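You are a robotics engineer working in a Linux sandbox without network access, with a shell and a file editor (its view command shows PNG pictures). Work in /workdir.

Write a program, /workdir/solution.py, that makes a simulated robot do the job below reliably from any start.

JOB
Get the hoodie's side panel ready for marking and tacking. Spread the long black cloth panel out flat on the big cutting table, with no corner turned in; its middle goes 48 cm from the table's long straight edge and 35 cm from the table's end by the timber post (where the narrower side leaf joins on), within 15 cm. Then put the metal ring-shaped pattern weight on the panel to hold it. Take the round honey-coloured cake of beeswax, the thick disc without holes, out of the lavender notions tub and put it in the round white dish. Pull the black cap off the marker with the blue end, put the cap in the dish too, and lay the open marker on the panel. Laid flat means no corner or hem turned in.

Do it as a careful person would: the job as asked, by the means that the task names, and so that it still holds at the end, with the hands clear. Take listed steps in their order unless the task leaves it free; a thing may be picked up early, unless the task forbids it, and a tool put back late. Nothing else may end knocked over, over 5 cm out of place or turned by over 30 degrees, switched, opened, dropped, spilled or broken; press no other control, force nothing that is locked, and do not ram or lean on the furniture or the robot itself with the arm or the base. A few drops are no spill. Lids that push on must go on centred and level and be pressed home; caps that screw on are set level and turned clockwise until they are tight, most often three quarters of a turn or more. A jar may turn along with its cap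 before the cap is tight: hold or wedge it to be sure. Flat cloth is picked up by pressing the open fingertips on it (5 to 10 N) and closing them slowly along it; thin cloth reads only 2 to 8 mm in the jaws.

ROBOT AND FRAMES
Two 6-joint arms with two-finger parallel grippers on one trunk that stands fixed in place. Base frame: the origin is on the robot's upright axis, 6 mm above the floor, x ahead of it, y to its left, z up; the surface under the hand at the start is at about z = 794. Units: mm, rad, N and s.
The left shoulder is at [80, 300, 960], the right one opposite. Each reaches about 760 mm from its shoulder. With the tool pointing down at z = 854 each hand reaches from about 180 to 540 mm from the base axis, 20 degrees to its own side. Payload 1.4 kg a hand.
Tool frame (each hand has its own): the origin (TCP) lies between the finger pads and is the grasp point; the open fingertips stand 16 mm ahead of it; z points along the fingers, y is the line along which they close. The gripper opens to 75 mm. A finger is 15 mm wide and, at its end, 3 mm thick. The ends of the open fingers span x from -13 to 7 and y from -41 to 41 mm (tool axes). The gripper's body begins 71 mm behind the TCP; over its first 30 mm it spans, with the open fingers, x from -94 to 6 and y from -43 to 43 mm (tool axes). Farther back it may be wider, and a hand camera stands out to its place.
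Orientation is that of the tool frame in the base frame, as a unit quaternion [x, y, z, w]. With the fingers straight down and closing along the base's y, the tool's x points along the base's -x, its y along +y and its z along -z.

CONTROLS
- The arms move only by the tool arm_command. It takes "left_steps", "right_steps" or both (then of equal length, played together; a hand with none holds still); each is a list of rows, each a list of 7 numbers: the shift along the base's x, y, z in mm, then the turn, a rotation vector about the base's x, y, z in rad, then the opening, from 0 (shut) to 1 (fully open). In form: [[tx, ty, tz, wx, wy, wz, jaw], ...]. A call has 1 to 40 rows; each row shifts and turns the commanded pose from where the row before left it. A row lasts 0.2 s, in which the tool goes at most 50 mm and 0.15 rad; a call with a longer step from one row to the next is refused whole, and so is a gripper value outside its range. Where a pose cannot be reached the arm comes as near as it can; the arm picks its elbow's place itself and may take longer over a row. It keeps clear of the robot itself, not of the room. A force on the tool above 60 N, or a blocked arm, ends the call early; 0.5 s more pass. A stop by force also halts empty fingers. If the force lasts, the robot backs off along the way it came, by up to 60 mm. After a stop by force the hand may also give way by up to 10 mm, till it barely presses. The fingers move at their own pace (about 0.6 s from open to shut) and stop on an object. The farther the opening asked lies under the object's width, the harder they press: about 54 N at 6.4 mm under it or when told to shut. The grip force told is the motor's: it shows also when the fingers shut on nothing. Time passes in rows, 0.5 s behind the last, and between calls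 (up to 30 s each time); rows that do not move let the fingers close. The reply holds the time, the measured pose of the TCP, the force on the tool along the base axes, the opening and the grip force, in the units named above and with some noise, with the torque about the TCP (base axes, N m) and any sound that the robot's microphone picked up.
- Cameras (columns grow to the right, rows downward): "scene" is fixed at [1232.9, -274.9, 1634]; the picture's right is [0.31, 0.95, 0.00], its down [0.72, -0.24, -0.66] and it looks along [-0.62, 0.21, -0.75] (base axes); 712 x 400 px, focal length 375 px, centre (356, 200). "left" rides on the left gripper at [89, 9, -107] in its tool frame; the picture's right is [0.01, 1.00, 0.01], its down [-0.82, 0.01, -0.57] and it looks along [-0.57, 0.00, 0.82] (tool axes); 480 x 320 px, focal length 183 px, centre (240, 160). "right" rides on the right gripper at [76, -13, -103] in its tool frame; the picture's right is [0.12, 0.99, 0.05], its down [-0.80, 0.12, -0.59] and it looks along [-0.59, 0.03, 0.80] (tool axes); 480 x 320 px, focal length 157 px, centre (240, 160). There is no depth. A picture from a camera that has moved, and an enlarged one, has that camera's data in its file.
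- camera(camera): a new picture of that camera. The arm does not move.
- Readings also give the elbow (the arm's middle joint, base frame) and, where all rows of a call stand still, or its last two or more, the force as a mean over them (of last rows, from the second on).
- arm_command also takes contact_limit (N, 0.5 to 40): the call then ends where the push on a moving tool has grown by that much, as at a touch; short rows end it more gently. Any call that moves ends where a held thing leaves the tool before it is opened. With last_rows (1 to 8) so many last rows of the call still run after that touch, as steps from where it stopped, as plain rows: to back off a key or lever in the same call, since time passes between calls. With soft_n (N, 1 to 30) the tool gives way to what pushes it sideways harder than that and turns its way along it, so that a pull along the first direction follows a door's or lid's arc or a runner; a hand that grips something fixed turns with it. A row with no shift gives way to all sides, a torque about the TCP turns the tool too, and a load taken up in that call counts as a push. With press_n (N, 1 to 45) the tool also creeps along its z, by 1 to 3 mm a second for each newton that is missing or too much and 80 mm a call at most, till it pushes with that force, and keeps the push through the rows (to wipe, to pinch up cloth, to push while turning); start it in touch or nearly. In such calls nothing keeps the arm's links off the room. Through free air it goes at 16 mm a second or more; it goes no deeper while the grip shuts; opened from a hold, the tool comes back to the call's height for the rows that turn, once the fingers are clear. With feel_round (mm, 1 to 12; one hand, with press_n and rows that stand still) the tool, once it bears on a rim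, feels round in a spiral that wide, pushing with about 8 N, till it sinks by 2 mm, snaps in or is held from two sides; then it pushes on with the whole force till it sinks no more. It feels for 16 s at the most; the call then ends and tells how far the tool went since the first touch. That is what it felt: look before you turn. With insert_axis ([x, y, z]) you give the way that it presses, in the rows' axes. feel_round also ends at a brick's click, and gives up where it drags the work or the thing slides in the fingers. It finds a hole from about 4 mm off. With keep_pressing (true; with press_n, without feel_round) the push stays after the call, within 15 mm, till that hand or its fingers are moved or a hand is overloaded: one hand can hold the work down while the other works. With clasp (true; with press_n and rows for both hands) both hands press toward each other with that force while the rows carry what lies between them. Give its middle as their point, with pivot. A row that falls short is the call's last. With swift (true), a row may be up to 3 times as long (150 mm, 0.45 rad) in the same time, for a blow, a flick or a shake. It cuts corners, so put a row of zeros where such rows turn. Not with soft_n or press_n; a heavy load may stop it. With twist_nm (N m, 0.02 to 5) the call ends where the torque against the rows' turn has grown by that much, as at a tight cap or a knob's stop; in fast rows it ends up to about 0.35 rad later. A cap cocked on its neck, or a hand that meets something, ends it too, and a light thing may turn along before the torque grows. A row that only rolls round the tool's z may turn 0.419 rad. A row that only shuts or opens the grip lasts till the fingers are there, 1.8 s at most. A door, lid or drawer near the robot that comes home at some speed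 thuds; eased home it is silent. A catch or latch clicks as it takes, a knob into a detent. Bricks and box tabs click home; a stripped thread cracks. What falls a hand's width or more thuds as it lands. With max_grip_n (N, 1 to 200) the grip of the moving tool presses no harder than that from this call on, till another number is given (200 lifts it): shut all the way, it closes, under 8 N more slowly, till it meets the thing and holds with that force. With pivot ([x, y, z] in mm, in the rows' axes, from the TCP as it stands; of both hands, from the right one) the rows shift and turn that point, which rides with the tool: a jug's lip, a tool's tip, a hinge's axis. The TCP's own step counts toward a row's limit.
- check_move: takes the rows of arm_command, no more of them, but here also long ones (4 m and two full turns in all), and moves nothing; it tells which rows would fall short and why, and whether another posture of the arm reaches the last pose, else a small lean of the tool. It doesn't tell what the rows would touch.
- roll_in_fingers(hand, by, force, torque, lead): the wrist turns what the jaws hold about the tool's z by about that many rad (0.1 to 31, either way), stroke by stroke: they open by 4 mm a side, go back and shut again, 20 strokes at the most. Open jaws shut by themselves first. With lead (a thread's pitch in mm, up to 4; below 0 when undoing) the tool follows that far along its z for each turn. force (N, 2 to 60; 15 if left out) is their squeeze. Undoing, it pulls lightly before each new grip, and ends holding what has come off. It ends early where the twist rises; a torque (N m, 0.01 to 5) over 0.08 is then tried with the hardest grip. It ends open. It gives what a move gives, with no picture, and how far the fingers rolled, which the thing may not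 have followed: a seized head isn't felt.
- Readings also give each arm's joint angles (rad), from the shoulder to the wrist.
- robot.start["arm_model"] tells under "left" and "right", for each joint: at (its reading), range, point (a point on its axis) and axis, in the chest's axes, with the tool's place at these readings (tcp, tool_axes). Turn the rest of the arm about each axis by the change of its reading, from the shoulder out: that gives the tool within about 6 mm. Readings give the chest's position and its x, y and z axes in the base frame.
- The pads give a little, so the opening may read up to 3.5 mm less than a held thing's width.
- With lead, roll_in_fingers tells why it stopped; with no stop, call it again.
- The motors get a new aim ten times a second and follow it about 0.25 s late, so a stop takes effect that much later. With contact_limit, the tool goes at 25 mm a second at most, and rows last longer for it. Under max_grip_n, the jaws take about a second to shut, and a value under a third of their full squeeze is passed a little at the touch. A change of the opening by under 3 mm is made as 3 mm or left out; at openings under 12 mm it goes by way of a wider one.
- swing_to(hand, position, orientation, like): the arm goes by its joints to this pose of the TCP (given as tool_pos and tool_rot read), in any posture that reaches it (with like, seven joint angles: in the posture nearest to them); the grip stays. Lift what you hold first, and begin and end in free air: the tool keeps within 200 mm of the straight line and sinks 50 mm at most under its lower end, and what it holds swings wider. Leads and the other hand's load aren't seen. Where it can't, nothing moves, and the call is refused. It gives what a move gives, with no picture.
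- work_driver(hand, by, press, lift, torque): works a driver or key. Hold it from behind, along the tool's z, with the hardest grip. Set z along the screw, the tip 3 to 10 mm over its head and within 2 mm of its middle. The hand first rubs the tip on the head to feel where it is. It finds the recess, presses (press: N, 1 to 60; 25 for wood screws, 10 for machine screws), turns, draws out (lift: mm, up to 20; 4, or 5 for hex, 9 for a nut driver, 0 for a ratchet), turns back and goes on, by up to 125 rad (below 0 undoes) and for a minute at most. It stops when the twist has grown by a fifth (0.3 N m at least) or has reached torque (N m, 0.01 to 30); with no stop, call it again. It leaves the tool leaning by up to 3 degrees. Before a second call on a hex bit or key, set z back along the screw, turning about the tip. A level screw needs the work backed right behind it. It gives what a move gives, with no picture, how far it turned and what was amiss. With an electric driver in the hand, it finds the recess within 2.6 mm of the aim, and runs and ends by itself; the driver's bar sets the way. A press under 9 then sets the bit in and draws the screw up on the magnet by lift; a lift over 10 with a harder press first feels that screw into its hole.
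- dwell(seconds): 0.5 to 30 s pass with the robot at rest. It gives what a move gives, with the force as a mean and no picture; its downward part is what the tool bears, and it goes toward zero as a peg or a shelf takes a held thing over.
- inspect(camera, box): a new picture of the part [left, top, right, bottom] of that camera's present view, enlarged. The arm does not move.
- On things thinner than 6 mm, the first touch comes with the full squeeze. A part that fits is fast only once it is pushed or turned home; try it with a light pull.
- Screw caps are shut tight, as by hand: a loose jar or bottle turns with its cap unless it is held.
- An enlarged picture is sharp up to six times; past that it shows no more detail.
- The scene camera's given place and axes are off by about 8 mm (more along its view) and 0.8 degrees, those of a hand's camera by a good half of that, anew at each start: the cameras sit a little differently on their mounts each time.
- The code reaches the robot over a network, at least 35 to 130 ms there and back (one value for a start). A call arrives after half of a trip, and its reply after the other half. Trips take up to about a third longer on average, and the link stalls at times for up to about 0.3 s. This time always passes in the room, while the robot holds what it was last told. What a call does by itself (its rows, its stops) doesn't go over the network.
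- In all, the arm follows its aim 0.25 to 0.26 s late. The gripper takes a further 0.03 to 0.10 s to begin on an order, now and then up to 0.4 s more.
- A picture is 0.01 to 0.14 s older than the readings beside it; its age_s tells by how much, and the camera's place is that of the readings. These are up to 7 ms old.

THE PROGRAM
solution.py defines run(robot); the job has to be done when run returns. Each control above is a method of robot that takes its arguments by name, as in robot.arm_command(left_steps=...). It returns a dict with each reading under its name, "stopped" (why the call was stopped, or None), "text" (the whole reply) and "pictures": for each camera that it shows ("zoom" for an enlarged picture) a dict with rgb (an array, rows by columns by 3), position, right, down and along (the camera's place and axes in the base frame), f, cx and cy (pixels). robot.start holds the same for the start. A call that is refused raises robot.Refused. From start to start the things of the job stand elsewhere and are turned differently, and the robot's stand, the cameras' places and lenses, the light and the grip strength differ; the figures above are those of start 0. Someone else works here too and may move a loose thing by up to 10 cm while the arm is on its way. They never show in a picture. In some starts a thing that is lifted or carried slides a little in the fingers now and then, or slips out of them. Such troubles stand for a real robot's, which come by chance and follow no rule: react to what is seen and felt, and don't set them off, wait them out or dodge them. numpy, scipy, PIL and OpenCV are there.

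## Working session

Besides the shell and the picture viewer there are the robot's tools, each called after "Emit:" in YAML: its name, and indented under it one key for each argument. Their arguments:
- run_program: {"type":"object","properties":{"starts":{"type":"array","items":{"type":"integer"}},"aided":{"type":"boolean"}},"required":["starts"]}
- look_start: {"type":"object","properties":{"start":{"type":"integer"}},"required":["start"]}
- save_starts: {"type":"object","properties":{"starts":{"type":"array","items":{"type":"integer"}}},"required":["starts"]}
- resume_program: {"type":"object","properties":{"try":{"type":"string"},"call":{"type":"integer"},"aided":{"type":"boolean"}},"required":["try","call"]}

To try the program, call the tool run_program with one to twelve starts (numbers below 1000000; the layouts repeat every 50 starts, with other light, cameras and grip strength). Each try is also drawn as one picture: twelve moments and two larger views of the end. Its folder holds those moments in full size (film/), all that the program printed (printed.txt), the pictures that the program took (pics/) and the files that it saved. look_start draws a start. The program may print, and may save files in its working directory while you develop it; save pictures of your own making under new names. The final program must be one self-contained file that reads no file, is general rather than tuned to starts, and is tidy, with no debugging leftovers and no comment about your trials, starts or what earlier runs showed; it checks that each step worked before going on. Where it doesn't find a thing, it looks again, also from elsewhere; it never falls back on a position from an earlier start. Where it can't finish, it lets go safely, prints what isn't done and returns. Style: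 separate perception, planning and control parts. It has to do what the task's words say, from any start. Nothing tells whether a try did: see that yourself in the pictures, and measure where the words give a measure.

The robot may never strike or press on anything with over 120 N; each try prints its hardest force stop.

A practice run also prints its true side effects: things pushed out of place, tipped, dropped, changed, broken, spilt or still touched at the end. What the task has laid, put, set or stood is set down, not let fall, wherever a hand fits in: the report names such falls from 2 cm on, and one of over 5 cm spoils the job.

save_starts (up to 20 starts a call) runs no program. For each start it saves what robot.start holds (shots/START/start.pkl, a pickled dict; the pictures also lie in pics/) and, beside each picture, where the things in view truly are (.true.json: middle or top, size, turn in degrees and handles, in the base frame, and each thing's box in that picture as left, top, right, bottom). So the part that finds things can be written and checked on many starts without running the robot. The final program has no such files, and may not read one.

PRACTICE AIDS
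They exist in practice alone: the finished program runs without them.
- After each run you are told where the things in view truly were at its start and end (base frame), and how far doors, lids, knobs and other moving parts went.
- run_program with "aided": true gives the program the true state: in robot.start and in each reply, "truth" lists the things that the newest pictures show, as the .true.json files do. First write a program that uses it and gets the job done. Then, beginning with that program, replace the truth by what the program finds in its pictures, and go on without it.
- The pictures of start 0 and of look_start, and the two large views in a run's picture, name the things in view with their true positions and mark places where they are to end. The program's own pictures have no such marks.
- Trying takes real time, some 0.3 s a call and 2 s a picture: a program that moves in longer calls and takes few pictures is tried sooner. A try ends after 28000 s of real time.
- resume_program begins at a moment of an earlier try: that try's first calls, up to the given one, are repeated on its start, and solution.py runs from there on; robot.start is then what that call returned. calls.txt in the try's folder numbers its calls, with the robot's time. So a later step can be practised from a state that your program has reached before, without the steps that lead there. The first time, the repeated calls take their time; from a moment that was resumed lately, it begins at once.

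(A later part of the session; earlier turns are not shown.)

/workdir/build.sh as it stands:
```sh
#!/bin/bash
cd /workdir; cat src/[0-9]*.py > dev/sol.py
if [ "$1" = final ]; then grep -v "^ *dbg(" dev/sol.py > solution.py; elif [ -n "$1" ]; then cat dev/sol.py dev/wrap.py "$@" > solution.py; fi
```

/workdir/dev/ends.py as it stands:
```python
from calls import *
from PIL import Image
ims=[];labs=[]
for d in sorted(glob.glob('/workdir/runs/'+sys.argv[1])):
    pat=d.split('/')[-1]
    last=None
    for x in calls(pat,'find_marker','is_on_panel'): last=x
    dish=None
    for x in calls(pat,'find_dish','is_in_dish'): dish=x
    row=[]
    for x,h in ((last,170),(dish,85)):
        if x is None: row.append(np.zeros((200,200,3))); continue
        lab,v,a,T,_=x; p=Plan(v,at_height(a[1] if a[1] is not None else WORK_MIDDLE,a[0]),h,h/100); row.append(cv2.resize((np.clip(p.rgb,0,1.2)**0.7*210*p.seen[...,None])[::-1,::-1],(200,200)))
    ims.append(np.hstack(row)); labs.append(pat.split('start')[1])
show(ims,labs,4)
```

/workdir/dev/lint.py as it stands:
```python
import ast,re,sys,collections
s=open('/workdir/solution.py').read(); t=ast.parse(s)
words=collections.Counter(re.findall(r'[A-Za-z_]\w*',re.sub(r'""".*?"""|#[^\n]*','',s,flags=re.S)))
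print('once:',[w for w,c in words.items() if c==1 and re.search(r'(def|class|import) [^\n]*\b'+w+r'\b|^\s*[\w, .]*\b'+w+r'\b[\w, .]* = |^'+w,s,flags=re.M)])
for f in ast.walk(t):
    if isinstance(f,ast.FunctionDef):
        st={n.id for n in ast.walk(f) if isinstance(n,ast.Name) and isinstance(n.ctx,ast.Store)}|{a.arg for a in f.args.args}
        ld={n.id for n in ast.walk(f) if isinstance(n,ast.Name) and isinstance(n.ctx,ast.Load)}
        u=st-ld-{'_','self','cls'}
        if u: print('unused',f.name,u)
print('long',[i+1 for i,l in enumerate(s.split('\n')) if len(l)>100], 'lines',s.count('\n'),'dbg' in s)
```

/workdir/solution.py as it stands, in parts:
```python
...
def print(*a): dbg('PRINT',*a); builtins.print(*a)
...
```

```bash
cd /workdir; python3 dev/sum.py 35 | sed 's/| rim[^|]*//' | cut -c1-230; for s in 26 28; do grep "out of reach" -B5 -A3 runs/035_start$s/trace.txt | cut -c1-200; done; cd dev; python3 ends.py '035*'
```

```text
23 miss 74/ 121 121 81 75 | calNone 0 | held .81 | pull 14 | dish [8, 12, 20, 12] | None table_end | heard pop | 
24 miss 122/ 157 157 112 111 | calNone 1 | held .83 | pull 28 | dish [9, 20, 13, 21] | None  | heard pop | 138:beeswax24@line/take 201:dish6@line/touch_down
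25 miss 79/ 121 121 75 75 | calNone 0 | held .81 | pull 25 | dish [7, 22, 13, 22] | None  | heard pop | 193:dish6@line/touch_down
26 miss 118/ 149 149 121 120 | calNone 0 | held .92 | pull 24 | dish [7, 21, 11, 21] | None wax | heard pop | 236:dish5@line/lift_off
27 miss 66/ 81 81 81 79 | calNone 0 | held .86 | pull 28 | dish [9, 22, 12, 22] | None wax | heard pop | 46:weight40@line/travel 196:dish6@lift_off/put_in_dish
28 miss 82/ 79 79 79 75 | calNone 0 | held .95 | pull 21 | dish [9, 22, 12, 22] | None  | heard pop | 
29 miss 96/ 115 115 96 96 | calNone 0 | held .87 | pull 25 | dish [7, 21, 13, 22] | None  | heard pop | 
31 miss 95/ 138 138 99 95 | calNone 0 | held .93 | pull 28 | dish [6, 20, 13, 20] | None  | heard pop | 65:weight38@hand_view/weight_panel 205:dish8@open_to/put_in_dish
32 miss 98/ 102 102 102 102 | calNone 0 | held .9 | pull 28 | dish [9, 22, 9, 22] | None wax | heard pop | 68:weight31@line/travel 70:weight40@line/travel
34 miss 95/ 77 77 77 75 | calNone 0 | held .81 | pull 21 | dish [6, 22, 8, 22] | None table_end wax | heard pop | 128:beeswax24@line/touch_down 133:dish6@line/touch_down 180:dish7@line/touch_down
35 miss 91/ 119 119 88 86 | calNone 0 | held .86 | pull 25 | dish [6, 19, 13, 19] | None wax | heard pop | 
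36 miss 109/ 104 104 104 105 | calNone 0 | held  | pull 18 | dish [9, 22, 10, 22] | None  | heard pop | 176:dish7@open_to/put_in_dish
[228] t=333 l n=3 [ 446.5 -117.5  852.4] lag [ 1.3 -0.8  8. ] [-0.3 -0.1 -0.5] F [ 0.6 -0.2  2. ] T [ 0.3  0.8 -0.6] o 15.0 line<move<touch_down<set_down<put_in_dish<move_cap
[229] t=334 l n=1 [ 447.8 -118.8  848.5] lag [ 2.  -2.1  9.1] [-0.7 -0.5 -0.5] F [ 0.8 -0.2  2.1] T [ 0.4  0.3 -0.3] o 15.0 line<sink<touch_down<set_down<put_in_dish<move_cap
[230] t=335 l n=1 [ 450.1 -119.7  848. ] lag [ 4.7 -3.9 13.6] [-1.1 -1.1 -0.2] F [-2.9  3.9  1.8] T [ 0.2 -0.4  0.3] o 15.0 line<sink<touch_down<set_down<put_in_dish<move_cap
[231] t=336 l n=1 [ 451.9 -121.   847.9] lag [ 8.4 -6.8 18.5] [-1.8 -2.4  0.1] F [ 3.2 -6.2  4. ] T [ 1.1  0.6 -0.1] o 15.0 line<sink<touch_down<set_down<put_in_dish<move_cap
[232] t=336 l n=1 [ 451.7 -120.9  848.1] lag [ 8.2 -6.7 12.7] [-1.8 -2.5 -0.1] F [ 2.5 -2.7  1.4] T [ 0.5  0.5 -0.3] o 15.0 line<ease<set_down<put_in_dish<move_cap<attempt
[233] TEXT ["left hand out of reach, approached as far as the arm can: row 1 (row 1: the arm can't take that pose from this posture; short by 0.0 mm and 0.052 rad)"]
[233] t=338 l n=1 [ 453.8 -121.5  849.3] lag [0. 0. 0.] [0. 0. 0.] F [-0.1 -0.6  0.7] T [-0.1 -0.2 -0.1] o 25.0 open_to<set_down<put_in_dish<move_cap<attempt
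[233] PRINT putting the cap in the dish: an arm fell short of its aim
[235] t=341 l n=3 [ 451.2 -120.4  849.7] lag [-2.7  1.1 -7.6] [-1.3 -1.1 -0.1] F [ 0.3  0.6 -0.9] T [-0.3 -0.2 -0.4] o 25.0 lift_off<get_clear<attempt<_run_code
[174] t=246 l n=3 [ 399.3 -162.5  835.5] lag [ 3.1 -0.4  8.8] [-0.5 -0.2 -0.2] F [ 0.2 -0.3  1.9] T [ 0.5  0.5 -0.1] o 15.2 line<move<touch_down<set_down<put_in_dish<move_cap
[175] t=246 l n=1 [ 398.4 -162.6  831. ] lag [ 3.8 -2.3  9.3] [-0.9 -0.6 -0.1] F [ 2.5 -2.2  1.9] T [ 0.9  0.5 -0.8] o 15.2 line<sink<touch_down<set_down<put_in_dish<move_cap
[176] t=247 l n=1 [ 400.1 -165.2  830.4] lag [ 6.5 -6.8 13.7] [-1.9 -1.5 -0.1] F [-4.5  7.2  2.8] T [-0.4 -0.3 -0.3] o 15.2 line<sink<touch_down<set_down<put_in_dish<move_cap
[177] t=248 l n=2 [ 400.7 -166.   830.3] lag [  9.2 -11.3  18.6] [-2.9 -2.2 -0.1] F [ 1.2 -2.9  3.7] T [ 0.4  0.9 -0.4] o 15.2 line<sink<touch_down<set_down<put_in_dish<move_cap
[178] t=249 l n=1 [ 401.3 -165.1  830.2] lag [  9.8 -10.4  12.5] [-3.  -2.2 -0. ] F [-1.9  3.6  1.4] T [-0.9 -0.9 -0.4] o 15.2 line<ease<set_down<put_in_dish<move_cap<attempt
[179] TEXT ["left hand out of reach, approached as far as the arm can: row 1 (row 1: the arm can't take that pose from this posture; short by 0.0 mm and 0.07 rad)"]
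[179] t=250 l n=1 [ 402.6 -166.2  832. ] lag [0. 0. 0.] [0. 0. 0.] F [-1.4  3.  -0.3] T [ 0.  -0.6 -0.1] o 25.1 open_to<set_down<put_in_dish<move_cap<attempt
[179] PRINT putting the cap in the dish: an arm fell short of its aim
[181] t=254 l n=3 [ 397.3 -160.5  831.5] lag [-5.3  5.7 -8.5] [-1.2 -0.8  0.1] F [ 5.5 -6.2 -1.4] T [-0.3 -0.2 -0.1] o 25.1 lift_off<get_clear<attempt<_run_code
```

View /workdir/view/a.png

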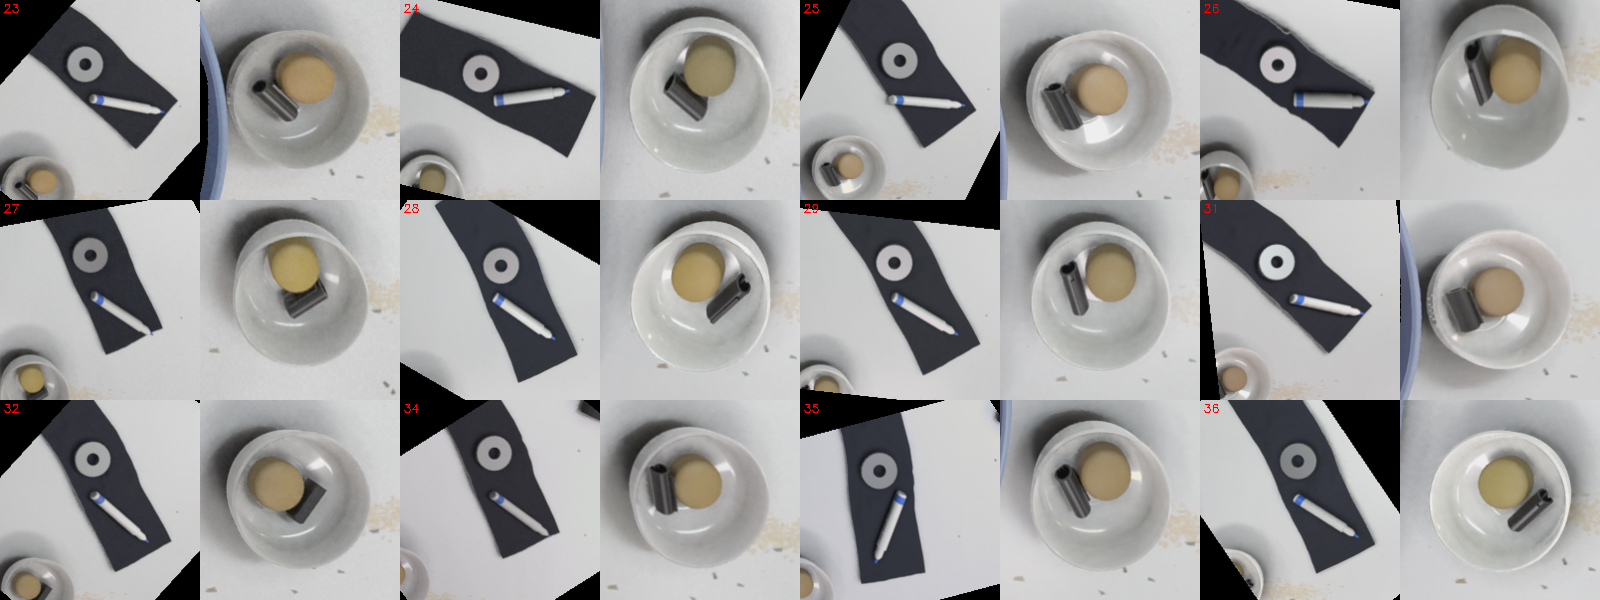

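```bash
cd /workdir; ./build.sh final; python3 dev/lint.py; grep -n "open(\|pickle\|truth\|print(" solution.py
```

```text
once: ['numpy', 'Exception', 'an', 'run']
long [] lines 2085 False
2042:                print(f"{name}: not right yet")
2044:                print(f"{name}: {trouble}")
2085:        print("Not done: " + ", ".join(step[0] for step in steps if step not in done))
```

Emit:
run_program:
  starts: [200,201,202,203,204,205,206,207,208,209,210,211]
  aided: false

```text
start 200: the program ran to its end; ended at 311 s after 229 calls; force stops 0; side effects: none; picture: runs/036_start200/film.png
truly, at the start (base frame, mm): black side panel middle [541.0, -436.0, 795.0], its own corners [[367.0, -392.0, 795.0], [376.0, -504.0, 795.0], [712.0, -474.0, 795.0], [703.0, -363.0, 795.0]], 100% lying open; left end of the cutting table top [759.0, -170.0, 794.0], turned -84.0 degrees; pattern weight middle [344.0, -121.0, 798.0], turned -149.0 degrees; cake of beeswax middle [470.0, 40.0, 806.0], turned -42.0 degrees; sorting dish top [471.0, -114.0, 801.0], turned -71.0 degrees; fabric marker middle [377.0, -321.0, 801.0], turned -69.0 degrees; spool of thread middle [346.0, 206.0, 823.0], turned -87.0 degrees; spool of thread middle [405.0, 257.0, 823.0], turned -87.0 degrees; spool of thread middle [394.0, 217.0, 823.0], turned -87.0 degrees; thread cone middle [371.0, 155.0, 843.0], turned -87.0 degrees; thread cone middle [457.0, 230.0, 843.0], turned -87.0 degrees; spool of thread middle [462.0, 277.0, 823.0], turned -87.0 degrees; marker cap middle [326.0, -340.0, 801.0], turned -69.0 degrees; spare button middle [315.0, 129.0, 799.0], turned -87.0 degrees; sorting dish middle [471.0, -114.0, 812.0], turned -71.0 degrees; thimble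 middle [352.0, 105.0, 808.0], turned -87.0 degrees
truly, at the end (base frame, mm): black side panel middle [669.0, -216.0, 795.0], its own corners [[496.0, -264.0, 795.0], [559.0, -356.0, 795.0], [836.0, -163.0, 795.0], [772.0, -71.0, 795.0]], 100% lying open; left end of the cutting table top [759.0, -170.0, 794.0], turned -84.0 degrees; pattern weight middle [693.0, -196.0, 800.0], turned -173.0 degrees; cake of beeswax middle [489.0, -122.0, 809.0], turned -47.0 degrees; sorting dish top [478.0, -115.0, 801.0], turned -71.0 degrees; fabric marker middle [594.0, -266.0, 804.0], turned -26.0 degrees; spool of thread middle [405.0, 257.0, 823.0], turned -86.0 degrees; spool of thread middle [346.0, 206.0, 823.0], turned -86.0 degrees; spool of thread middle [462.0, 278.0, 823.0], turned -86.0 degrees; spool of thread middle [394.0, 217.0, 823.0], turned -86.0 degrees; thread cone middle [457.0, 230.0, 843.0], turned -86.0 degrees; thread cone middle [371.0, 155.0, 843.0], turned -86.0 degrees; reel of ribbon middle [520.0, 261.0, 805.0], turned -86.0 degrees; spare button middle [316.0, 129.0, 799.0], turned -86.0 degrees; card of bias binding middle [437.0, 156.0, 803.0], turned -78.0 degrees; thimble middle [352.0, 106.0, 808.0], turned -86.0 degrees
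truly, parts that move: top left chest drawer slides from 0 (shut) to 323 (open) mm: 0 at the start, 0 to 0 on the way, 0 at the end

start 201: the program ran to its end; ended at 319 s after 215 calls; force stops 0; side effects: none; picture: runs/036_start201/film.png
truly, at the start (base frame, mm): black side panel middle [446.0, -496.0, 795.0], its own corners [[284.0, -420.0, 795.0], [271.0, -531.0, 795.0], [606.0, -565.0, 795.0], [619.0, -454.0, 795.0]], 100% lying open; left end of the cutting table top [710.0, -275.0, 794.0], turned -94.0 degrees; pattern weight middle [270.0, -174.0, 798.0], turned -91.0 degrees; cake of beeswax middle [467.0, -7.0, 806.0], turned -75.0 degrees; sorting dish top [416.0, -164.0, 801.0], turned -101.0 degrees; fabric marker middle [292.0, -359.0, 801.0], turned -86.0 degrees; spool of thread middle [372.0, 177.0, 823.0], turned -96.0 degrees; marker cap middle [237.0, -362.0, 801.0], turned -86.0 degrees; spool of thread middle [439.0, 217.0, 823.0], turned -96.0 degrees; spool of thread middle [422.0, 180.0, 823.0], turned -96.0 degrees; thread cone middle [388.0, 122.0, 843.0], turned -96.0 degrees; sorting dish middle [416.0, -164.0, 812.0], turned -101.0 degrees; thread cone middle [485.0, 182.0, 843.0], turned -96.0 degrees; spool of thread middle [498.0, 228.0, 823.0], turned -96.0 degrees; spare button middle [329.0, 106.0, 799.0], turned -96.0 degrees; thimble middle [361.0, 76.0, 808.0], turned -96.0 degrees
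truly, at the end (base frame, mm): black side panel middle [632.0, -329.0, 795.0], its own corners [[456.0, -298.0, 795.0], [474.0, -408.0, 795.0], [804.0, -356.0, 795.0], [789.0, -245.0, 795.0]], 100% lying open; left end of the cutting table top [710.0, -275.0, 794.0], turned -94.0 degrees; pattern weight middle [633.0, -343.0, 800.0], turned -91.0 degrees; cake of beeswax middle [427.0, -162.0, 809.0], turned -57.0 degrees; sorting dish top [418.0, -170.0, 801.0], turned -99.0 degrees; fabric marker middle [531.0, -359.0, 804.0], turned -47.0 degrees; spool of thread middle [439.0, 216.0, 823.0], turned -96.0 degrees; spool of thread middle [372.0, 176.0, 823.0], turned -96.0 degrees; spool of thread middle [422.0, 179.0, 823.0], turned -96.0 degrees; spool of thread middle [498.0, 227.0, 823.0], turned -96.0 degrees; thread cone middle [485.0, 181.0, 843.0], turned -96.0 degrees; thread cone middle [389.0, 121.0, 843.0], turned -96.0 degrees
truly, parts that move: top left chest drawer slides from 0 (shut) to 323 (open) mm: 0 at the start, 0 to 0 on the way, 0 at the end

start 202: the program ran to its end; ended at 312 s after 223 calls; force stops 0; side effects: none; picture: runs/036_start202/film.png
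truly, at the start (base frame, mm): black side panel middle [415.0, -396.0, 798.0], its own corners [[251.0, -325.0, 798.0], [242.0, -437.0, 798.0], [578.0, -460.0, 798.0], [587.0, -349.0, 798.0]], 100% lying open; left end of the cutting table top [672.0, -167.0, 797.0], turned -93.0 degrees; pattern weight middle [410.0, -245.0, 801.0], turned -11.0 degrees; cake of beeswax middle [431.0, 79.0, 809.0], turned 77.0 degrees; sorting dish top [374.0, -61.0, 804.0], turned -93.0 degrees; fabric marker middle [259.0, -258.0, 805.0], turned -92.0 degrees; spool of thread middle [391.0, 301.0, 826.0], turned -93.0 degrees; thread cone middle [440.0, 268.0, 846.0], turned -93.0 degrees; spool of thread middle [376.0, 263.0, 826.0], turned -93.0 degrees; spool of thread middle [450.0, 315.0, 826.0], turned -93.0 degrees; spool of thread middle [327.0, 258.0, 826.0], turned -93.0 degrees; thread cone middle [346.0, 204.0, 846.0], turned -93.0 degrees; card of bias binding middle [411.0, 197.0, 806.0], turned -85.0 degrees; reel of ribbon middle [506.0, 292.0, 808.0], turned -93.0 degrees; notions tub middle [450.0, 186.0, 823.0], turned -93.0 degrees; card of bias binding middle [502.0, 211.0, 806.0], turned -9.0 degrees
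truly, at the end (base frame, mm): black side panel middle [623.0, -213.0, 798.0], its own corners [[457.0, -278.0, 798.0], [528.0, -364.0, 798.0], [783.0, -143.0, 798.0], [710.0, -58.0, 798.0]], 100% lying open; left end of the cutting table top [672.0, -167.0, 797.0], turned -93.0 degrees; pattern weight middle [639.0, -186.0, 804.0], turned -10.0 degrees; cake of beeswax middle [386.0, -64.0, 812.0], turned 90.0 degrees; sorting dish top [375.0, -68.0, 804.0], turned -89.0 degrees; fabric marker middle [546.0, -256.0, 807.0], turned -31.0 degrees; spool of thread middle [397.0, 307.0, 826.0], turned -93.0 degrees; spool of thread middle [333.0, 263.0, 826.0], turned -93.0 degrees; spool of thread middle [382.0, 269.0, 826.0], turned -93.0 degrees; spool of thread middle [456.0, 321.0, 826.0], turned -93.0 degrees; thread cone middle [445.0, 275.0, 846.0], turned -93.0 degrees; thread cone middle [352.0, 209.0, 846.0], turned -93.0 degrees; spare button middle [294.0, 190.0, 802.0], turned -93.0 degrees; reel of ribbon middle [512.0, 299.0, 808.0], turned -93.0 degrees; card of bias binding middle [418.0, 203.0, 806.0], turned -85.0 degrees; thimble middle [328.0, 163.0, 811.0], turned -93.0 degrees
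putting the beeswax in the dish: the beeswax is out of reach

start 203: the program ran to its end; ended at 292 s after 211 calls; force stops 0; side effects: none; picture: runs/036_start203/film.png
truly, at the start (base frame, mm): black side panel middle [477.0, -463.0, 801.0], its own corners [[311.0, -395.0, 801.0], [304.0, -507.0, 801.0], [640.0, -524.0, 801.0], [647.0, -413.0, 801.0]], 100% lying open; left end of the cutting table top [729.0, -229.0, 800.0], turned -91.0 degrees; pattern weight middle [473.0, -269.0, 804.0], turned -36.0 degrees; cake of beeswax middle [501.0, 29.0, 812.0], turned 86.0 degrees; sorting dish top [447.0, -137.0, 807.0], turned -88.0 degrees; fabric marker middle [332.0, -333.0, 807.0], turned -91.0 degrees; spool of thread middle [410.0, 236.0, 829.0], turned -79.0 degrees; spool of thread middle [463.0, 263.0, 829.0], turned -79.0 degrees; thread cone middle [464.0, 216.0, 849.0], turned -79.0 degrees; spool of thread middle [404.0, 195.0, 829.0], turned -79.0 degrees; spool of thread middle [357.0, 178.0, 829.0], turned -79.0 degrees; marker cap middle [278.0, -331.0, 807.0], turned -91.0 degrees; reel of ribbon middle [523.0, 254.0, 811.0], turned -79.0 degrees; thread cone middle [389.0, 130.0, 849.0], turned -79.0 degrees; sorting dish middle [447.0, -137.0, 818.0], turned -88.0 degrees; card of bias binding middle [454.0, 139.0, 809.0], turned -71.0 degrees
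truly, at the end (base frame, mm): black side panel middle [650.0, -271.0, 801.0], its own corners [[486.0, -341.0, 801.0], [561.0, -425.0, 801.0], [808.0, -195.0, 801.0], [732.0, -113.0, 801.0]], 100% lying open; left end of the cutting table top [729.0, -229.0, 800.0], turned -91.0 degrees; pattern weight middle [656.0, -255.0, 806.0], turned -66.0 degrees; cake of beeswax middle [453.0, -146.0, 815.0], turned 71.0 degrees; sorting dish top [453.0, -134.0, 807.0], turned -90.0 degrees; fabric marker middle [572.0, -336.0, 810.0], turned -18.0 degrees; spool of thread middle [410.0, 236.0, 829.0], turned -79.0 degrees; spool of thread middle [463.0, 263.0, 829.0], turned -79.0 degrees; spool of thread middle [357.0, 178.0, 829.0], turned -79.0 degrees; spool of thread middle [404.0, 195.0, 829.0], turned -79.0 degrees; thread cone middle [464.0, 216.0, 849.0], turned -79.0 degrees; reel of ribbon middle [523.0, 254.0, 811.0], turned -79.0 degrees; thread cone middle [389.0, 130.0, 849.0], turned -79.0 degrees; spare button middle [337.0, 98.0, 805.0], turned -79.0 degrees; card of bias binding middle [454.0, 140.0, 809.0], turned -71.0 degrees

start 204: the program ran to its end; ended at 296 s after 211 calls; force stops 0; side effects: none; picture: runs/036_start204/film.png
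truly, at the start (base frame, mm): black side panel middle [446.0, -488.0, 802.0], its own corners [[279.0, -421.0, 801.0], [273.0, -533.0, 801.0], [610.0, -548.0, 801.0], [616.0, -436.0, 801.0]], 100% lying open; left end of the cutting table top [696.0, -252.0, 800.0], turned -91.0 degrees; pattern weight middle [421.0, -332.0, 804.0], turned -173.0 degrees; cake of beeswax middle [415.0, 11.0, 812.0], turned -3.0 degrees; sorting dish top [414.0, -152.0, 807.0], turned -77.0 degrees; fabric marker middle [305.0, -359.0, 808.0], turned -97.0 degrees; thread cone middle [348.0, 147.0, 849.0], turned -101.0 degrees; thimble middle [317.0, 104.0, 814.0], turned -101.0 degrees; spare button middle [286.0, 103.0, 805.0], turned -71.0 degrees; ribbed plastic tag middle [346.0, 57.0, 806.0], turned -126.0 degrees; big purple bead middle [370.0, 10.0, 812.0], turned -101.0 degrees; spare button middle [288.0, 136.0, 806.0], turned -101.0 degrees; sorting dish middle [414.0, -152.0, 818.0], turned -77.0 degrees; purple bead middle [392.0, 35.0, 809.0], turned -101.0 degrees; purple bead middle [404.0, 43.0, 809.0], turned -101.0 degrees; chalk pencil middle [384.0, -11.0, 809.0], turned 81.0 degrees
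truly, at the end (base frame, mm): black side panel middle [650.0, -278.0, 802.0], its own corners [[483.0, -342.0, 801.0], [554.0, -429.0, 801.0], [810.0, -208.0, 801.0], [737.0, -123.0, 801.0]], 100% lying open; left end of the cutting table top [696.0, -252.0, 800.0], turned -91.0 degrees; pattern weight middle [670.0, -256.0, 807.0], turned 99.0 degrees; cake of beeswax middle [423.0, -146.0, 815.0], turned 20.0 degrees; sorting dish top [417.0, -155.0, 807.0], turned -77.0 degrees; fabric marker middle [587.0, -318.0, 810.0], turned -28.0 degrees; spool of thread middle [408.0, 236.0, 829.0], turned -101.0 degrees; spool of thread middle [338.0, 202.0, 829.0], turned -101.0 degrees; spool of thread middle [387.0, 201.0, 829.0], turned -101.0 degrees; spool of thread middle [468.0, 242.0, 829.0], turned -101.0 degrees; thread cone middle [451.0, 197.0, 849.0], turned -101.0 degrees; thread cone middle [349.0, 146.0, 849.0], turned -101.0 degrees; reel of ribbon middle [520.0, 211.0, 811.0], turned -101.0 degrees; card of bias binding middle [413.0, 130.0, 809.0], turned -93.0 degrees

start 205: the program ran to its end; ended at 330 s after 224 calls; force stops 0; side effects: none; picture: runs/036_start205/film.png
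truly, at the start (base frame, mm): black side panel middle [433.0, -417.0, 792.0], its own corners [[275.0, -334.0, 792.0], [257.0, -445.0, 792.0], [590.0, -494.0, 792.0], [608.0, -383.0, 792.0]], 100% lying open; left end of the cutting table top [707.0, -208.0, 791.0], turned -97.0 degrees; pattern weight middle [316.0, -161.0, 794.0], turned 143.0 degrees; cake of beeswax middle [460.0, 86.0, 802.0], turned 69.0 degrees; sorting dish top [425.0, -95.0, 797.0], turned -93.0 degrees; fabric marker middle [300.0, -274.0, 798.0], turned -101.0 degrees; thread cone middle [396.0, 223.0, 839.0], turned -102.0 degrees; spool of thread middle [386.0, 280.0, 819.0], turned -102.0 degrees; marker cap middle [246.0, -263.0, 798.0], turned -101.0 degrees; spool of thread middle [435.0, 277.0, 819.0], turned -102.0 degrees; spare button middle [336.0, 214.0, 796.0], turned -102.0 degrees; spool of thread middle [457.0, 312.0, 819.0], turned -102.0 degrees; thimble middle [364.0, 181.0, 805.0], turned -102.0 degrees; spare button middle [333.0, 181.0, 796.0], turned -72.0 degrees; thread cone middle [499.0, 272.0, 839.0], turned -102.0 degrees; sorting dish middle [425.0, -95.0, 809.0], turned -93.0 degrees
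truly, at the end (base frame, mm): black side panel middle [641.0, -220.0, 792.0], its own corners [[463.0, -226.0, 792.0], [503.0, -330.0, 792.0], [815.0, -204.0, 792.0], [770.0, -102.0, 792.0]], 100% lying open; left end of the cutting table top [707.0, -208.0, 791.0], turned -97.0 degrees; pattern weight middle [658.0, -215.0, 797.0], turned 104.0 degrees; cake of beeswax middle [434.0, -101.0, 805.0], turned 90.0 degrees; sorting dish top [425.0, -93.0, 797.0], turned -93.0 degrees; fabric marker middle [540.0, -257.0, 801.0], turned -35.0 degrees; spool of thread middle [386.0, 280.0, 819.0], turned -102.0 degrees; spool of thread middle [457.0, 313.0, 819.0], turned -102.0 degrees; spool of thread middle [436.0, 277.0, 819.0], turned -102.0 degrees; thread cone middle [396.0, 224.0, 839.0], turned -102.0 degrees; spare button middle [336.0, 214.0, 796.0], turned -102.0 degrees; spool of thread middle [517.0, 317.0, 819.0], turned -102.0 degrees; thread cone middle [499.0, 273.0, 839.0], turned -102.0 degrees; thimble middle [364.0, 181.0, 805.0], turned -102.0 degrees; card of bias binding middle [460.0, 206.0, 800.0], turned -94.0 degrees; reel of ribbon middle [568.0, 285.0, 801.0], turned -102.0 degrees
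weighting the panel: an arm fell short of its aim

start 206: the program ran to its end; ended at 314 s after 220 calls; force stops 0; side effects: none; picture: runs/036_start206/film.png
truly, at the start (base frame, mm): black side panel middle [433.0, -519.0, 792.0], its own corners [[271.0, -442.0, 792.0], [258.0, -553.0, 792.0], [593.0, -589.0, 792.0], [607.0, -478.0, 792.0]], 100% lying open; left end of the cutting table top [698.0, -299.0, 791.0], turned -95.0 degrees; pattern weight middle [285.0, -258.0, 794.0], turned -124.0 degrees; cake of beeswax middle [422.0, 3.0, 802.0], turned 127.0 degrees; sorting dish top [415.0, -194.0, 797.0], turned -114.0 degrees; fabric marker middle [293.0, -381.0, 798.0], turned -78.0 degrees; thimble middle [344.0, 113.0, 805.0], turned -112.0 degrees; thread cone middle [382.0, 149.0, 839.0], turned -112.0 degrees; spare button middle [313.0, 118.0, 796.0], turned -82.0 degrees; ribbed plastic tag middle [363.0, 62.0, 796.0], turned -137.0 degrees; spare button middle [321.0, 150.0, 796.0], turned -112.0 degrees; big purple bead middle [377.0, 11.0, 803.0], turned -112.0 degrees; purple bead middle [393.0, 21.0, 800.0], turned -112.0 degrees; sorting dish middle [415.0, -194.0, 809.0], turned -114.0 degrees; purple bead middle [404.0, 31.0, 800.0], turned -112.0 degrees; chalk pencil middle [388.0, -13.0, 800.0], turned 70.0 degrees
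truly, at the end (base frame, mm): black side panel middle [640.0, -332.0, 792.0], its own corners [[464.0, -301.0, 792.0], [481.0, -412.0, 792.0], [812.0, -358.0, 792.0], [797.0, -248.0, 792.0]], 100% lying open; left end of the cutting table top [698.0, -299.0, 791.0], turned -95.0 degrees; pattern weight middle [639.0, -320.0, 797.0], turned 132.0 degrees; cake of beeswax middle [421.0, -195.0, 805.0], turned -168.0 degrees; sorting dish top [426.0, -183.0, 797.0], turned -117.0 degrees; fabric marker middle [541.0, -346.0, 801.0], turned -111.0 degrees; spool of thread middle [382.0, 207.0, 819.0], turned -112.0 degrees; spool of thread middle [458.0, 226.0, 819.0], turned -112.0 degrees; spool of thread middle [431.0, 195.0, 819.0], turned -112.0 degrees; thread cone middle [383.0, 149.0, 839.0], turned -112.0 degrees; spare button middle [322.0, 151.0, 796.0], turned -112.0 degrees; spool of thread middle [518.0, 220.0, 819.0], turned -112.0 degrees; thread cone middle [492.0, 180.0, 839.0], turned -112.0 degrees; spare button middle [314.0, 118.0, 796.0], turned -82.0 degrees; card of bias binding middle [442.0, 121.0, 800.0], turned -104.0 degrees

start 207: the program ran to its end; ended at 296 s after 211 calls; force stops 0; side effects: none; picture: runs/036_start207/film.png
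truly, at the start (base frame, mm): black side panel middle [469.0, -446.0, 799.0], its own corners [[303.0, -379.0, 799.0], [297.0, -491.0, 799.0], [634.0, -506.0, 799.0], [640.0, -394.0, 799.0]], 100% lying open; left end of the cutting table top [720.0, -210.0, 797.0], turned -91.0 degrees; pattern weight middle [465.0, -261.0, 801.0], turned 134.0 degrees; cake of beeswax middle [434.0, 59.0, 809.0], turned 48.0 degrees; sorting dish top [434.0, -125.0, 804.0], turned -78.0 degrees; fabric marker middle [328.0, -316.0, 805.0], turned -90.0 degrees; spare button middle [309.0, 156.0, 802.0], turned -73.0 degrees; thimble middle [339.0, 156.0, 812.0], turned -103.0 degrees; marker cap middle [273.0, -315.0, 805.0], turned -90.0 degrees; thread cone middle [372.0, 197.0, 846.0], turned -103.0 degrees; ribbed plastic tag middle [366.0, 108.0, 803.0], turned -128.0 degrees; spare button middle [311.0, 189.0, 803.0], turned -103.0 degrees; big purple bead middle [389.0, 60.0, 810.0], turned -103.0 degrees; sorting dish middle [434.0, -125.0, 815.0], turned -78.0 degrees; purple bead middle [403.0, 73.0, 806.0], turned -103.0 degrees; purple bead middle [412.0, 84.0, 806.0], turned -103.0 degrees
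truly, at the end (base frame, mm): black side panel middle [652.0, -258.0, 799.0], its own corners [[486.0, -322.0, 799.0], [558.0, -408.0, 799.0], [811.0, -188.0, 799.0], [739.0, -103.0, 799.0]], 100% lying open; left end of the cutting table top [720.0, -210.0, 797.0], turned -91.0 degrees; pattern weight middle [669.0, -242.0, 804.0], turned 124.0 degrees; cake of beeswax middle [443.0, -125.0, 812.0], turned 76.0 degrees; sorting dish top [436.0, -133.0, 804.0], turned -78.0 degrees; fabric marker middle [590.0, -311.0, 808.0], turned -21.0 degrees; spool of thread middle [367.0, 258.0, 826.0], turned -103.0 degrees; spool of thread middle [438.0, 290.0, 826.0], turned -103.0 degrees; spool of thread middle [416.0, 254.0, 826.0], turned -103.0 degrees; thread cone middle [376.0, 201.0, 846.0], turned -103.0 degrees; spool of thread middle [498.0, 293.0, 826.0], turned -103.0 degrees; thread cone middle [480.0, 249.0, 846.0], turned -103.0 degrees; card of bias binding middle [440.0, 183.0, 807.0], turned -95.0 degrees; reel of ribbon middle [549.0, 261.0, 808.0], turned -103.0 degrees; notions tub middle [476.0, 165.0, 823.0], turned -103.0 degrees; ribbed plastic tag middle [371.0, 112.0, 803.0], turned -128.0 degrees

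start 208: the program ran to its end; ended at 300 s after 213 calls; force stops 0; side effects: none; picture: runs/036_start208/film.png
truly, at the start (base frame, mm): black side panel middle [490.0, -504.0, 794.0], its own corners [[326.0, -432.0, 794.0], [316.0, -543.0, 794.0], [652.0, -569.0, 794.0], [662.0, -458.0, 794.0]], 100% lying open; left end of the cutting table top [748.0, -277.0, 793.0], turned -93.0 degrees; pattern weight middle [436.0, -324.0, 796.0], turned -89.0 degrees; cake of beeswax middle [505.0, -30.0, 804.0], turned 61.0 degrees; sorting dish top [450.0, -177.0, 799.0], turned -90.0 degrees; fabric marker middle [331.0, -379.0, 800.0], turned -109.0 degrees; marker cap middle [280.0, -359.0, 800.0], turned -109.0 degrees; sorting dish middle [450.0, -177.0, 811.0], turned -90.0 degrees; spool of thread middle [398.0, 148.0, 821.0], turned -92.0 degrees; spool of thread middle [462.0, 192.0, 821.0], turned -92.0 degrees; spool of thread middle [447.0, 154.0, 821.0], turned -92.0 degrees; thread cone middle [418.0, 94.0, 841.0], turned -92.0 degrees; thread cone middle [510.0, 160.0, 841.0], turned -92.0 degrees; spool of thread middle [520.0, 207.0, 821.0], turned -92.0 degrees; spare button middle [360.0, 75.0, 798.0], turned -92.0 degrees; big purple bead middle [460.0, -37.0, 805.0], turned -92.0 degrees
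truly, at the end (base frame, mm): black side panel middle [662.0, -285.0, 794.0], its own corners [[495.0, -346.0, 794.0], [564.0, -434.0, 794.0], [823.0, -217.0, 794.0], [751.0, -131.0, 794.0]], 100% lying open; left end of the cutting table top [748.0, -277.0, 793.0], turned -93.0 degrees; pattern weight middle [676.0, -253.0, 799.0], turned -93.0 degrees; cake of beeswax middle [462.0, -188.0, 807.0], turned 43.0 degrees; sorting dish top [458.0, -176.0, 799.0], turned -91.0 degrees; fabric marker middle [590.0, -327.0, 803.0], turned -22.0 degrees; spool of thread middle [398.0, 148.0, 821.0], turned -92.0 degrees; spool of thread middle [447.0, 154.0, 821.0], turned -92.0 degrees; spool of thread middle [520.0, 207.0, 821.0], turned -92.0 degrees; thread cone middle [511.0, 160.0, 841.0], turned -92.0 degrees
truly, parts that move: top left chest drawer slides from 0 (shut) to 323 (open) mm: 0 at the start, 0 to 0 on the way, 0 at the end

start 209: the program ran to its end; ended at 278 s after 203 calls; force stops 0; side effects: none; picture: runs/036_start209/film.png
truly, at the start (base frame, mm): black side panel middle [494.0, -447.0, 798.0], its own corners [[325.0, -386.0, 798.0], [323.0, -498.0, 798.0], [660.0, -500.0, 798.0], [662.0, -389.0, 798.0]], 100% lying open; left end of the cutting table top [736.0, -202.0, 797.0], turned -89.0 degrees; pattern weight middle [450.0, -298.0, 801.0], turned 34.0 degrees; cake of beeswax middle [488.0, 34.0, 809.0], turned -158.0 degrees; sorting dish top [451.0, -124.0, 804.0], turned -102.0 degrees; fabric marker middle [328.0, -311.0, 804.0], turned -83.0 degrees; spool of thread middle [410.0, 246.0, 826.0], turned -83.0 degrees; spool of thread middle [354.0, 192.0, 826.0], turned -83.0 degrees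; spool of thread middle [402.0, 206.0, 826.0], turned -83.0 degrees; thread cone middle [463.0, 222.0, 846.0], turned -83.0 degrees; thread cone middle [382.0, 142.0, 846.0], turned -83.0 degrees; marker cap middle [273.0, -317.0, 804.0], turned -83.0 degrees; spool of thread middle [466.0, 270.0, 826.0], turned -83.0 degrees; sorting dish middle [451.0, -124.0, 815.0], turned -102.0 degrees; spare button middle [328.0, 113.0, 802.0], turned -83.0 degrees; card of bias binding middle [448.0, 147.0, 806.0], turned -75.0 degrees
truly, at the end (base frame, mm): black side panel middle [656.0, -259.0, 798.0], its own corners [[492.0, -329.0, 798.0], [566.0, -413.0, 798.0], [814.0, -184.0, 798.0], [739.0, -102.0, 798.0]], 100% lying open; left end of the cutting table top [736.0, -202.0, 797.0], turned -89.0 degrees; pattern weight middle [659.0, -226.0, 803.0], turned 39.0 degrees; cake of beeswax middle [460.0, -136.0, 813.0], turned -179.0 degrees; sorting dish top [457.0, -123.0, 804.0], turned -101.0 degrees; fabric marker middle [580.0, -319.0, 807.0], turned -19.0 degrees; spool of thread middle [410.0, 246.0, 826.0], turned -83.0 degrees; spool of thread middle [466.0, 270.0, 826.0], turned -83.0 degrees; spool of thread middle [354.0, 192.0, 826.0], turned -83.0 degrees; spool of thread middle [402.0, 206.0, 826.0], turned -83.0 degrees; thread cone middle [463.0, 222.0, 846.0], turned -83.0 degrees; thread cone middle [382.0, 142.0, 846.0], turned -83.0 degrees; reel of ribbon middle [525.0, 257.0, 808.0], turned -83.0 degrees; spare button middle [328.0, 113.0, 802.0], turned -83.0 degrees; card of bias binding middle [448.0, 147.0, 806.0], turned -75.0 degrees; thimble middle [366.0, 92.0, 811.0], turned -83.0 degrees

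start 210: the program ran to its end; ended at 315 s after 231 calls; force stops 0; side effects: none; picture: runs/036_start210/film.png
truly, at the start (base frame, mm): black side panel middle [530.0, -507.0, 804.0], its own corners [[363.0, -442.0, 804.0], [358.0, -553.0, 804.0], [695.0, -566.0, 804.0], [700.0, -454.0, 804.0]], 100% lying open; left end of the cutting table top [779.0, -269.0, 803.0], turned -91.0 degrees; pattern weight middle [530.0, -287.0, 807.0], turned 158.0 degrees; cake of beeswax middle [523.0, -5.0, 815.0], turned -91.0 degrees; sorting dish top [489.0, -162.0, 810.0], turned -81.0 degrees; fabric marker middle [374.0, -384.0, 810.0], turned -102.0 degrees; spool of thread middle [446.0, 208.0, 832.0], turned -84.0 degrees; marker cap middle [321.0, -371.0, 810.0], turned -102.0 degrees; spool of thread middle [502.0, 231.0, 832.0], turned -84.0 degrees; spool of thread middle [438.0, 167.0, 832.0], turned -84.0 degrees; spool of thread middle [390.0, 154.0, 832.0], turned -84.0 degrees; thread cone middle [499.0, 183.0, 852.0], turned -84.0 degrees; sorting dish middle [489.0, -162.0, 821.0], turned -81.0 degrees; reel of ribbon middle [561.0, 217.0, 814.0], turned -84.0 degrees; thread cone middle [418.0, 104.0, 852.0], turned -84.0 degrees; card of bias binding middle [484.0, 108.0, 812.0], turned -76.0 degrees
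truly, at the end (base frame, mm): black side panel middle [668.0, -270.0, 804.0], its own corners [[528.0, -379.0, 804.0], [620.0, -442.0, 804.0], [800.0, -156.0, 804.0], [704.0, -97.0, 804.0]], 100% lying open; left end of the cutting table top [779.0, -269.0, 803.0], turned -91.0 degrees; pattern weight middle [652.0, -267.0, 809.0], turned 107.0 degrees; cake of beeswax middle [495.0, -173.0, 818.0], turned -118.0 degrees; sorting dish top [491.0, -167.0, 810.0], turned -85.0 degrees; fabric marker middle [691.0, -229.0, 813.0], turned 9.0 degrees; spool of thread middle [446.0, 208.0, 832.0], turned -84.0 degrees; spool of thread middle [502.0, 231.0, 832.0], turned -84.0 degrees; spool of thread middle [390.0, 154.0, 832.0], turned -84.0 degrees; spool of thread middle [438.0, 167.0, 832.0], turned -84.0 degrees; thread cone middle [499.0, 183.0, 852.0], turned -84.0 degrees; thread cone middle [418.0, 104.0, 852.0], turned -84.0 degrees; reel of ribbon middle [561.0, 218.0, 814.0], turned -84.0 degrees

start 211: the program ran to its end; ended at 302 s after 220 calls; force stops 0; side effects: none; picture: runs/036_start211/film.png
truly, at the start (base frame, mm): black side panel middle [556.0, -478.0, 807.0], its own corners [[381.0, -436.0, 806.0], [391.0, -547.0, 806.0], [727.0, -515.0, 806.0], [717.0, -403.0, 806.0]], 100% lying open; left end of the cutting table top [771.0, -210.0, 805.0], turned -83.0 degrees; pattern weight middle [345.0, -202.0, 809.0], turned 155.0 degrees; cake of beeswax middle [490.0, 1.0, 817.0], turned 8.0 degrees; sorting dish top [482.0, -149.0, 812.0], turned -79.0 degrees; fabric marker middle [390.0, -379.0, 813.0], turned -89.0 degrees; spool of thread middle [450.0, 234.0, 834.0], turned -79.0 degrees; spool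 of thread middle [396.0, 206.0, 834.0], turned -79.0 degrees; marker cap middle [335.0, -379.0, 813.0], turned -89.0 degrees; thread cone middle [451.0, 187.0, 854.0], turned -79.0 degrees; spool of thread middle [391.0, 166.0, 834.0], turned -79.0 degrees; reel of ribbon middle [509.0, 226.0, 816.0], turned -79.0 degrees; spool of thread middle [344.0, 148.0, 834.0], turned -79.0 degrees; sorting dish middle [482.0, -149.0, 823.0], turned -79.0 degrees; thread cone middle [376.0, 100.0, 854.0], turned -79.0 degrees; card of bias binding middle [442.0, 110.0, 814.0], turned -71.0 degrees
truly, at the end (base frame, mm): black side panel middle [663.0, -241.0, 807.0], its own corners [[509.0, -333.0, 806.0], [594.0, -405.0, 806.0], [811.0, -147.0, 806.0], [725.0, -74.0, 806.0]], 100% lying open; left end of the cutting table top [771.0, -210.0, 805.0], turned -83.0 degrees; pattern weight middle [685.0, -213.0, 812.0], turned 140.0 degrees; cake of beeswax middle [495.0, -155.0, 820.0], turned -15.0 degrees; sorting dish top [482.0, -159.0, 812.0], turned -78.0 degrees; fabric marker middle [612.0, -296.0, 815.0], turned -12.0 degrees; spool of thread middle [396.0, 206.0, 834.0], turned -79.0 degrees; spool of thread middle [450.0, 234.0, 834.0], turned -79.0 degrees; spool of thread middle [391.0, 166.0, 834.0], turned -79.0 degrees; spool of thread middle [344.0, 148.0, 834.0], turned -79.0 degrees; thread cone middle [451.0, 187.0, 854.0], turned -79.0 degrees; reel of ribbon middle [510.0, 226.0, 816.0], turned -79.0 degrees; thread cone middle [376.0, 101.0, 854.0], turned -79.0 degrees; card of bias binding middle [442.0, 110.0, 814.0], turned -71.0 degrees
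truly, parts that move: top left chest drawer slides from 0 (shut) to 323 (open) mm: 0 at the start, 0 to 0 on the way, 0 at the end
```

```bash
cd /workdir; ls runs | tail -15; ls runs/036_start200; cat dev/ends.py; ./build.sh final; python3 dev/lint.py; md5sum solution.py; wc -l solution.py
```

```text
035_start34
035_start35
035_start36
036_start200
036_start201
036_start202
036_start203
036_start204
036_start205
036_start206
036_start207
036_start208
036_start209
036_start210
036_start211
calls.txt
film
film.png
pics
printed.txt
solution.py
from calls import *
from PIL import Image
ims=[];labs=[]
for d in sorted(glob.glob('/workdir/runs/'+sys.argv[1])):
    pat=d.split('/')[-1]
    last=None
    for x in calls(pat,'find_marker','is_on_panel'): last=x
    dish=None
    for x in calls(pat,'find_dish','is_in_dish'): dish=x
    row=[]
    for x,h in ((last,170),(dish,85)):
        if x is None: row.append(np.zeros((200,200,3))); continue
        lab,v,a,T,_=x; p=Plan(v,at_height(a[1] if a[1] is not None else WORK_MIDDLE,a[0]),h,h/100); row.append(cv2.resize((np.clip(p.rgb,0,1.2)**0.7*210*p.seen[...,None])[::-1,::-1],(200,200)))
    ims.append(np.hstack(row)); labs.append(pat.split('start')[1])
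show(ims,labs,4)
once: ['numpy', 'Exception', 'an', 'run']
long [] lines 2085 False
ac4e94d9d98e579c9c93e4ac5c89ecc0  solution.py
2085 solution.py
```

```bash
cd /workdir; md5sum runs/036_start200/solution.py; ls runs/036_start200/film; ls runs/036_start200/pics | tail -12; python3 -c "
from PIL import Image
print(Image.open('runs/036_start200/film.png').size)
import glob
for f in sorted(glob.glob('runs/036_start200/film/*')): print(f, Image.open(f).size)
"; for d in runs/036*; do echo $d; cat $d/printed.txt; done
```

```text
ac4e94d9d98e579c9c93e4ac5c89ecc0  runs/036_start200/solution.py
00_0s.png
01_19s.png
02_30s.png
03_43s.png
04_72s.png
05_102s.png
06_124s.png
07_169s.png
08_232s.png
09_295s.png
10_310s.png
11_311s.png
254_zoom.json
254_zoom.png
255_zoom.json
255_zoom.png
256_zoom.json
256_zoom.png
257_zoom.json
257_zoom.png
258_zoom.json
258_zoom.png
259_scene.json
259_scene.png
(1280, 1000)
runs/036_start200/film/00_0s.png (640, 400)
runs/036_start200/film/01_19s.png (640, 400)
runs/036_start200/film/02_30s.png (640, 400)
runs/036_start200/film/03_43s.png (640, 400)
runs/036_start200/film/04_72s.png (640, 400)
runs/036_start200/film/05_102s.png (640, 400)
runs/036_start200/film/06_124s.png (640, 400)
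runs/036_start200/film/07_169s.png (640, 400)
runs/036_start200/film/08_232s.png (640, 400)
runs/036_start200/film/09_295s.png (640, 400)
runs/036_start200/film/10_310s.png (640, 400)
runs/036_start200/film/11_311s.png (640, 400)
runs/036_start200
runs/036_start201
runs/036_start202
putting the beeswax in the dish: the beeswax is out of reach
runs/036_start203
runs/036_start204
runs/036_start205
weighting the panel: an arm fell short of its aim
runs/036_start206
runs/036_start207
runs/036_start208
runs/036_start209
runs/036_start210
runs/036_start211
```

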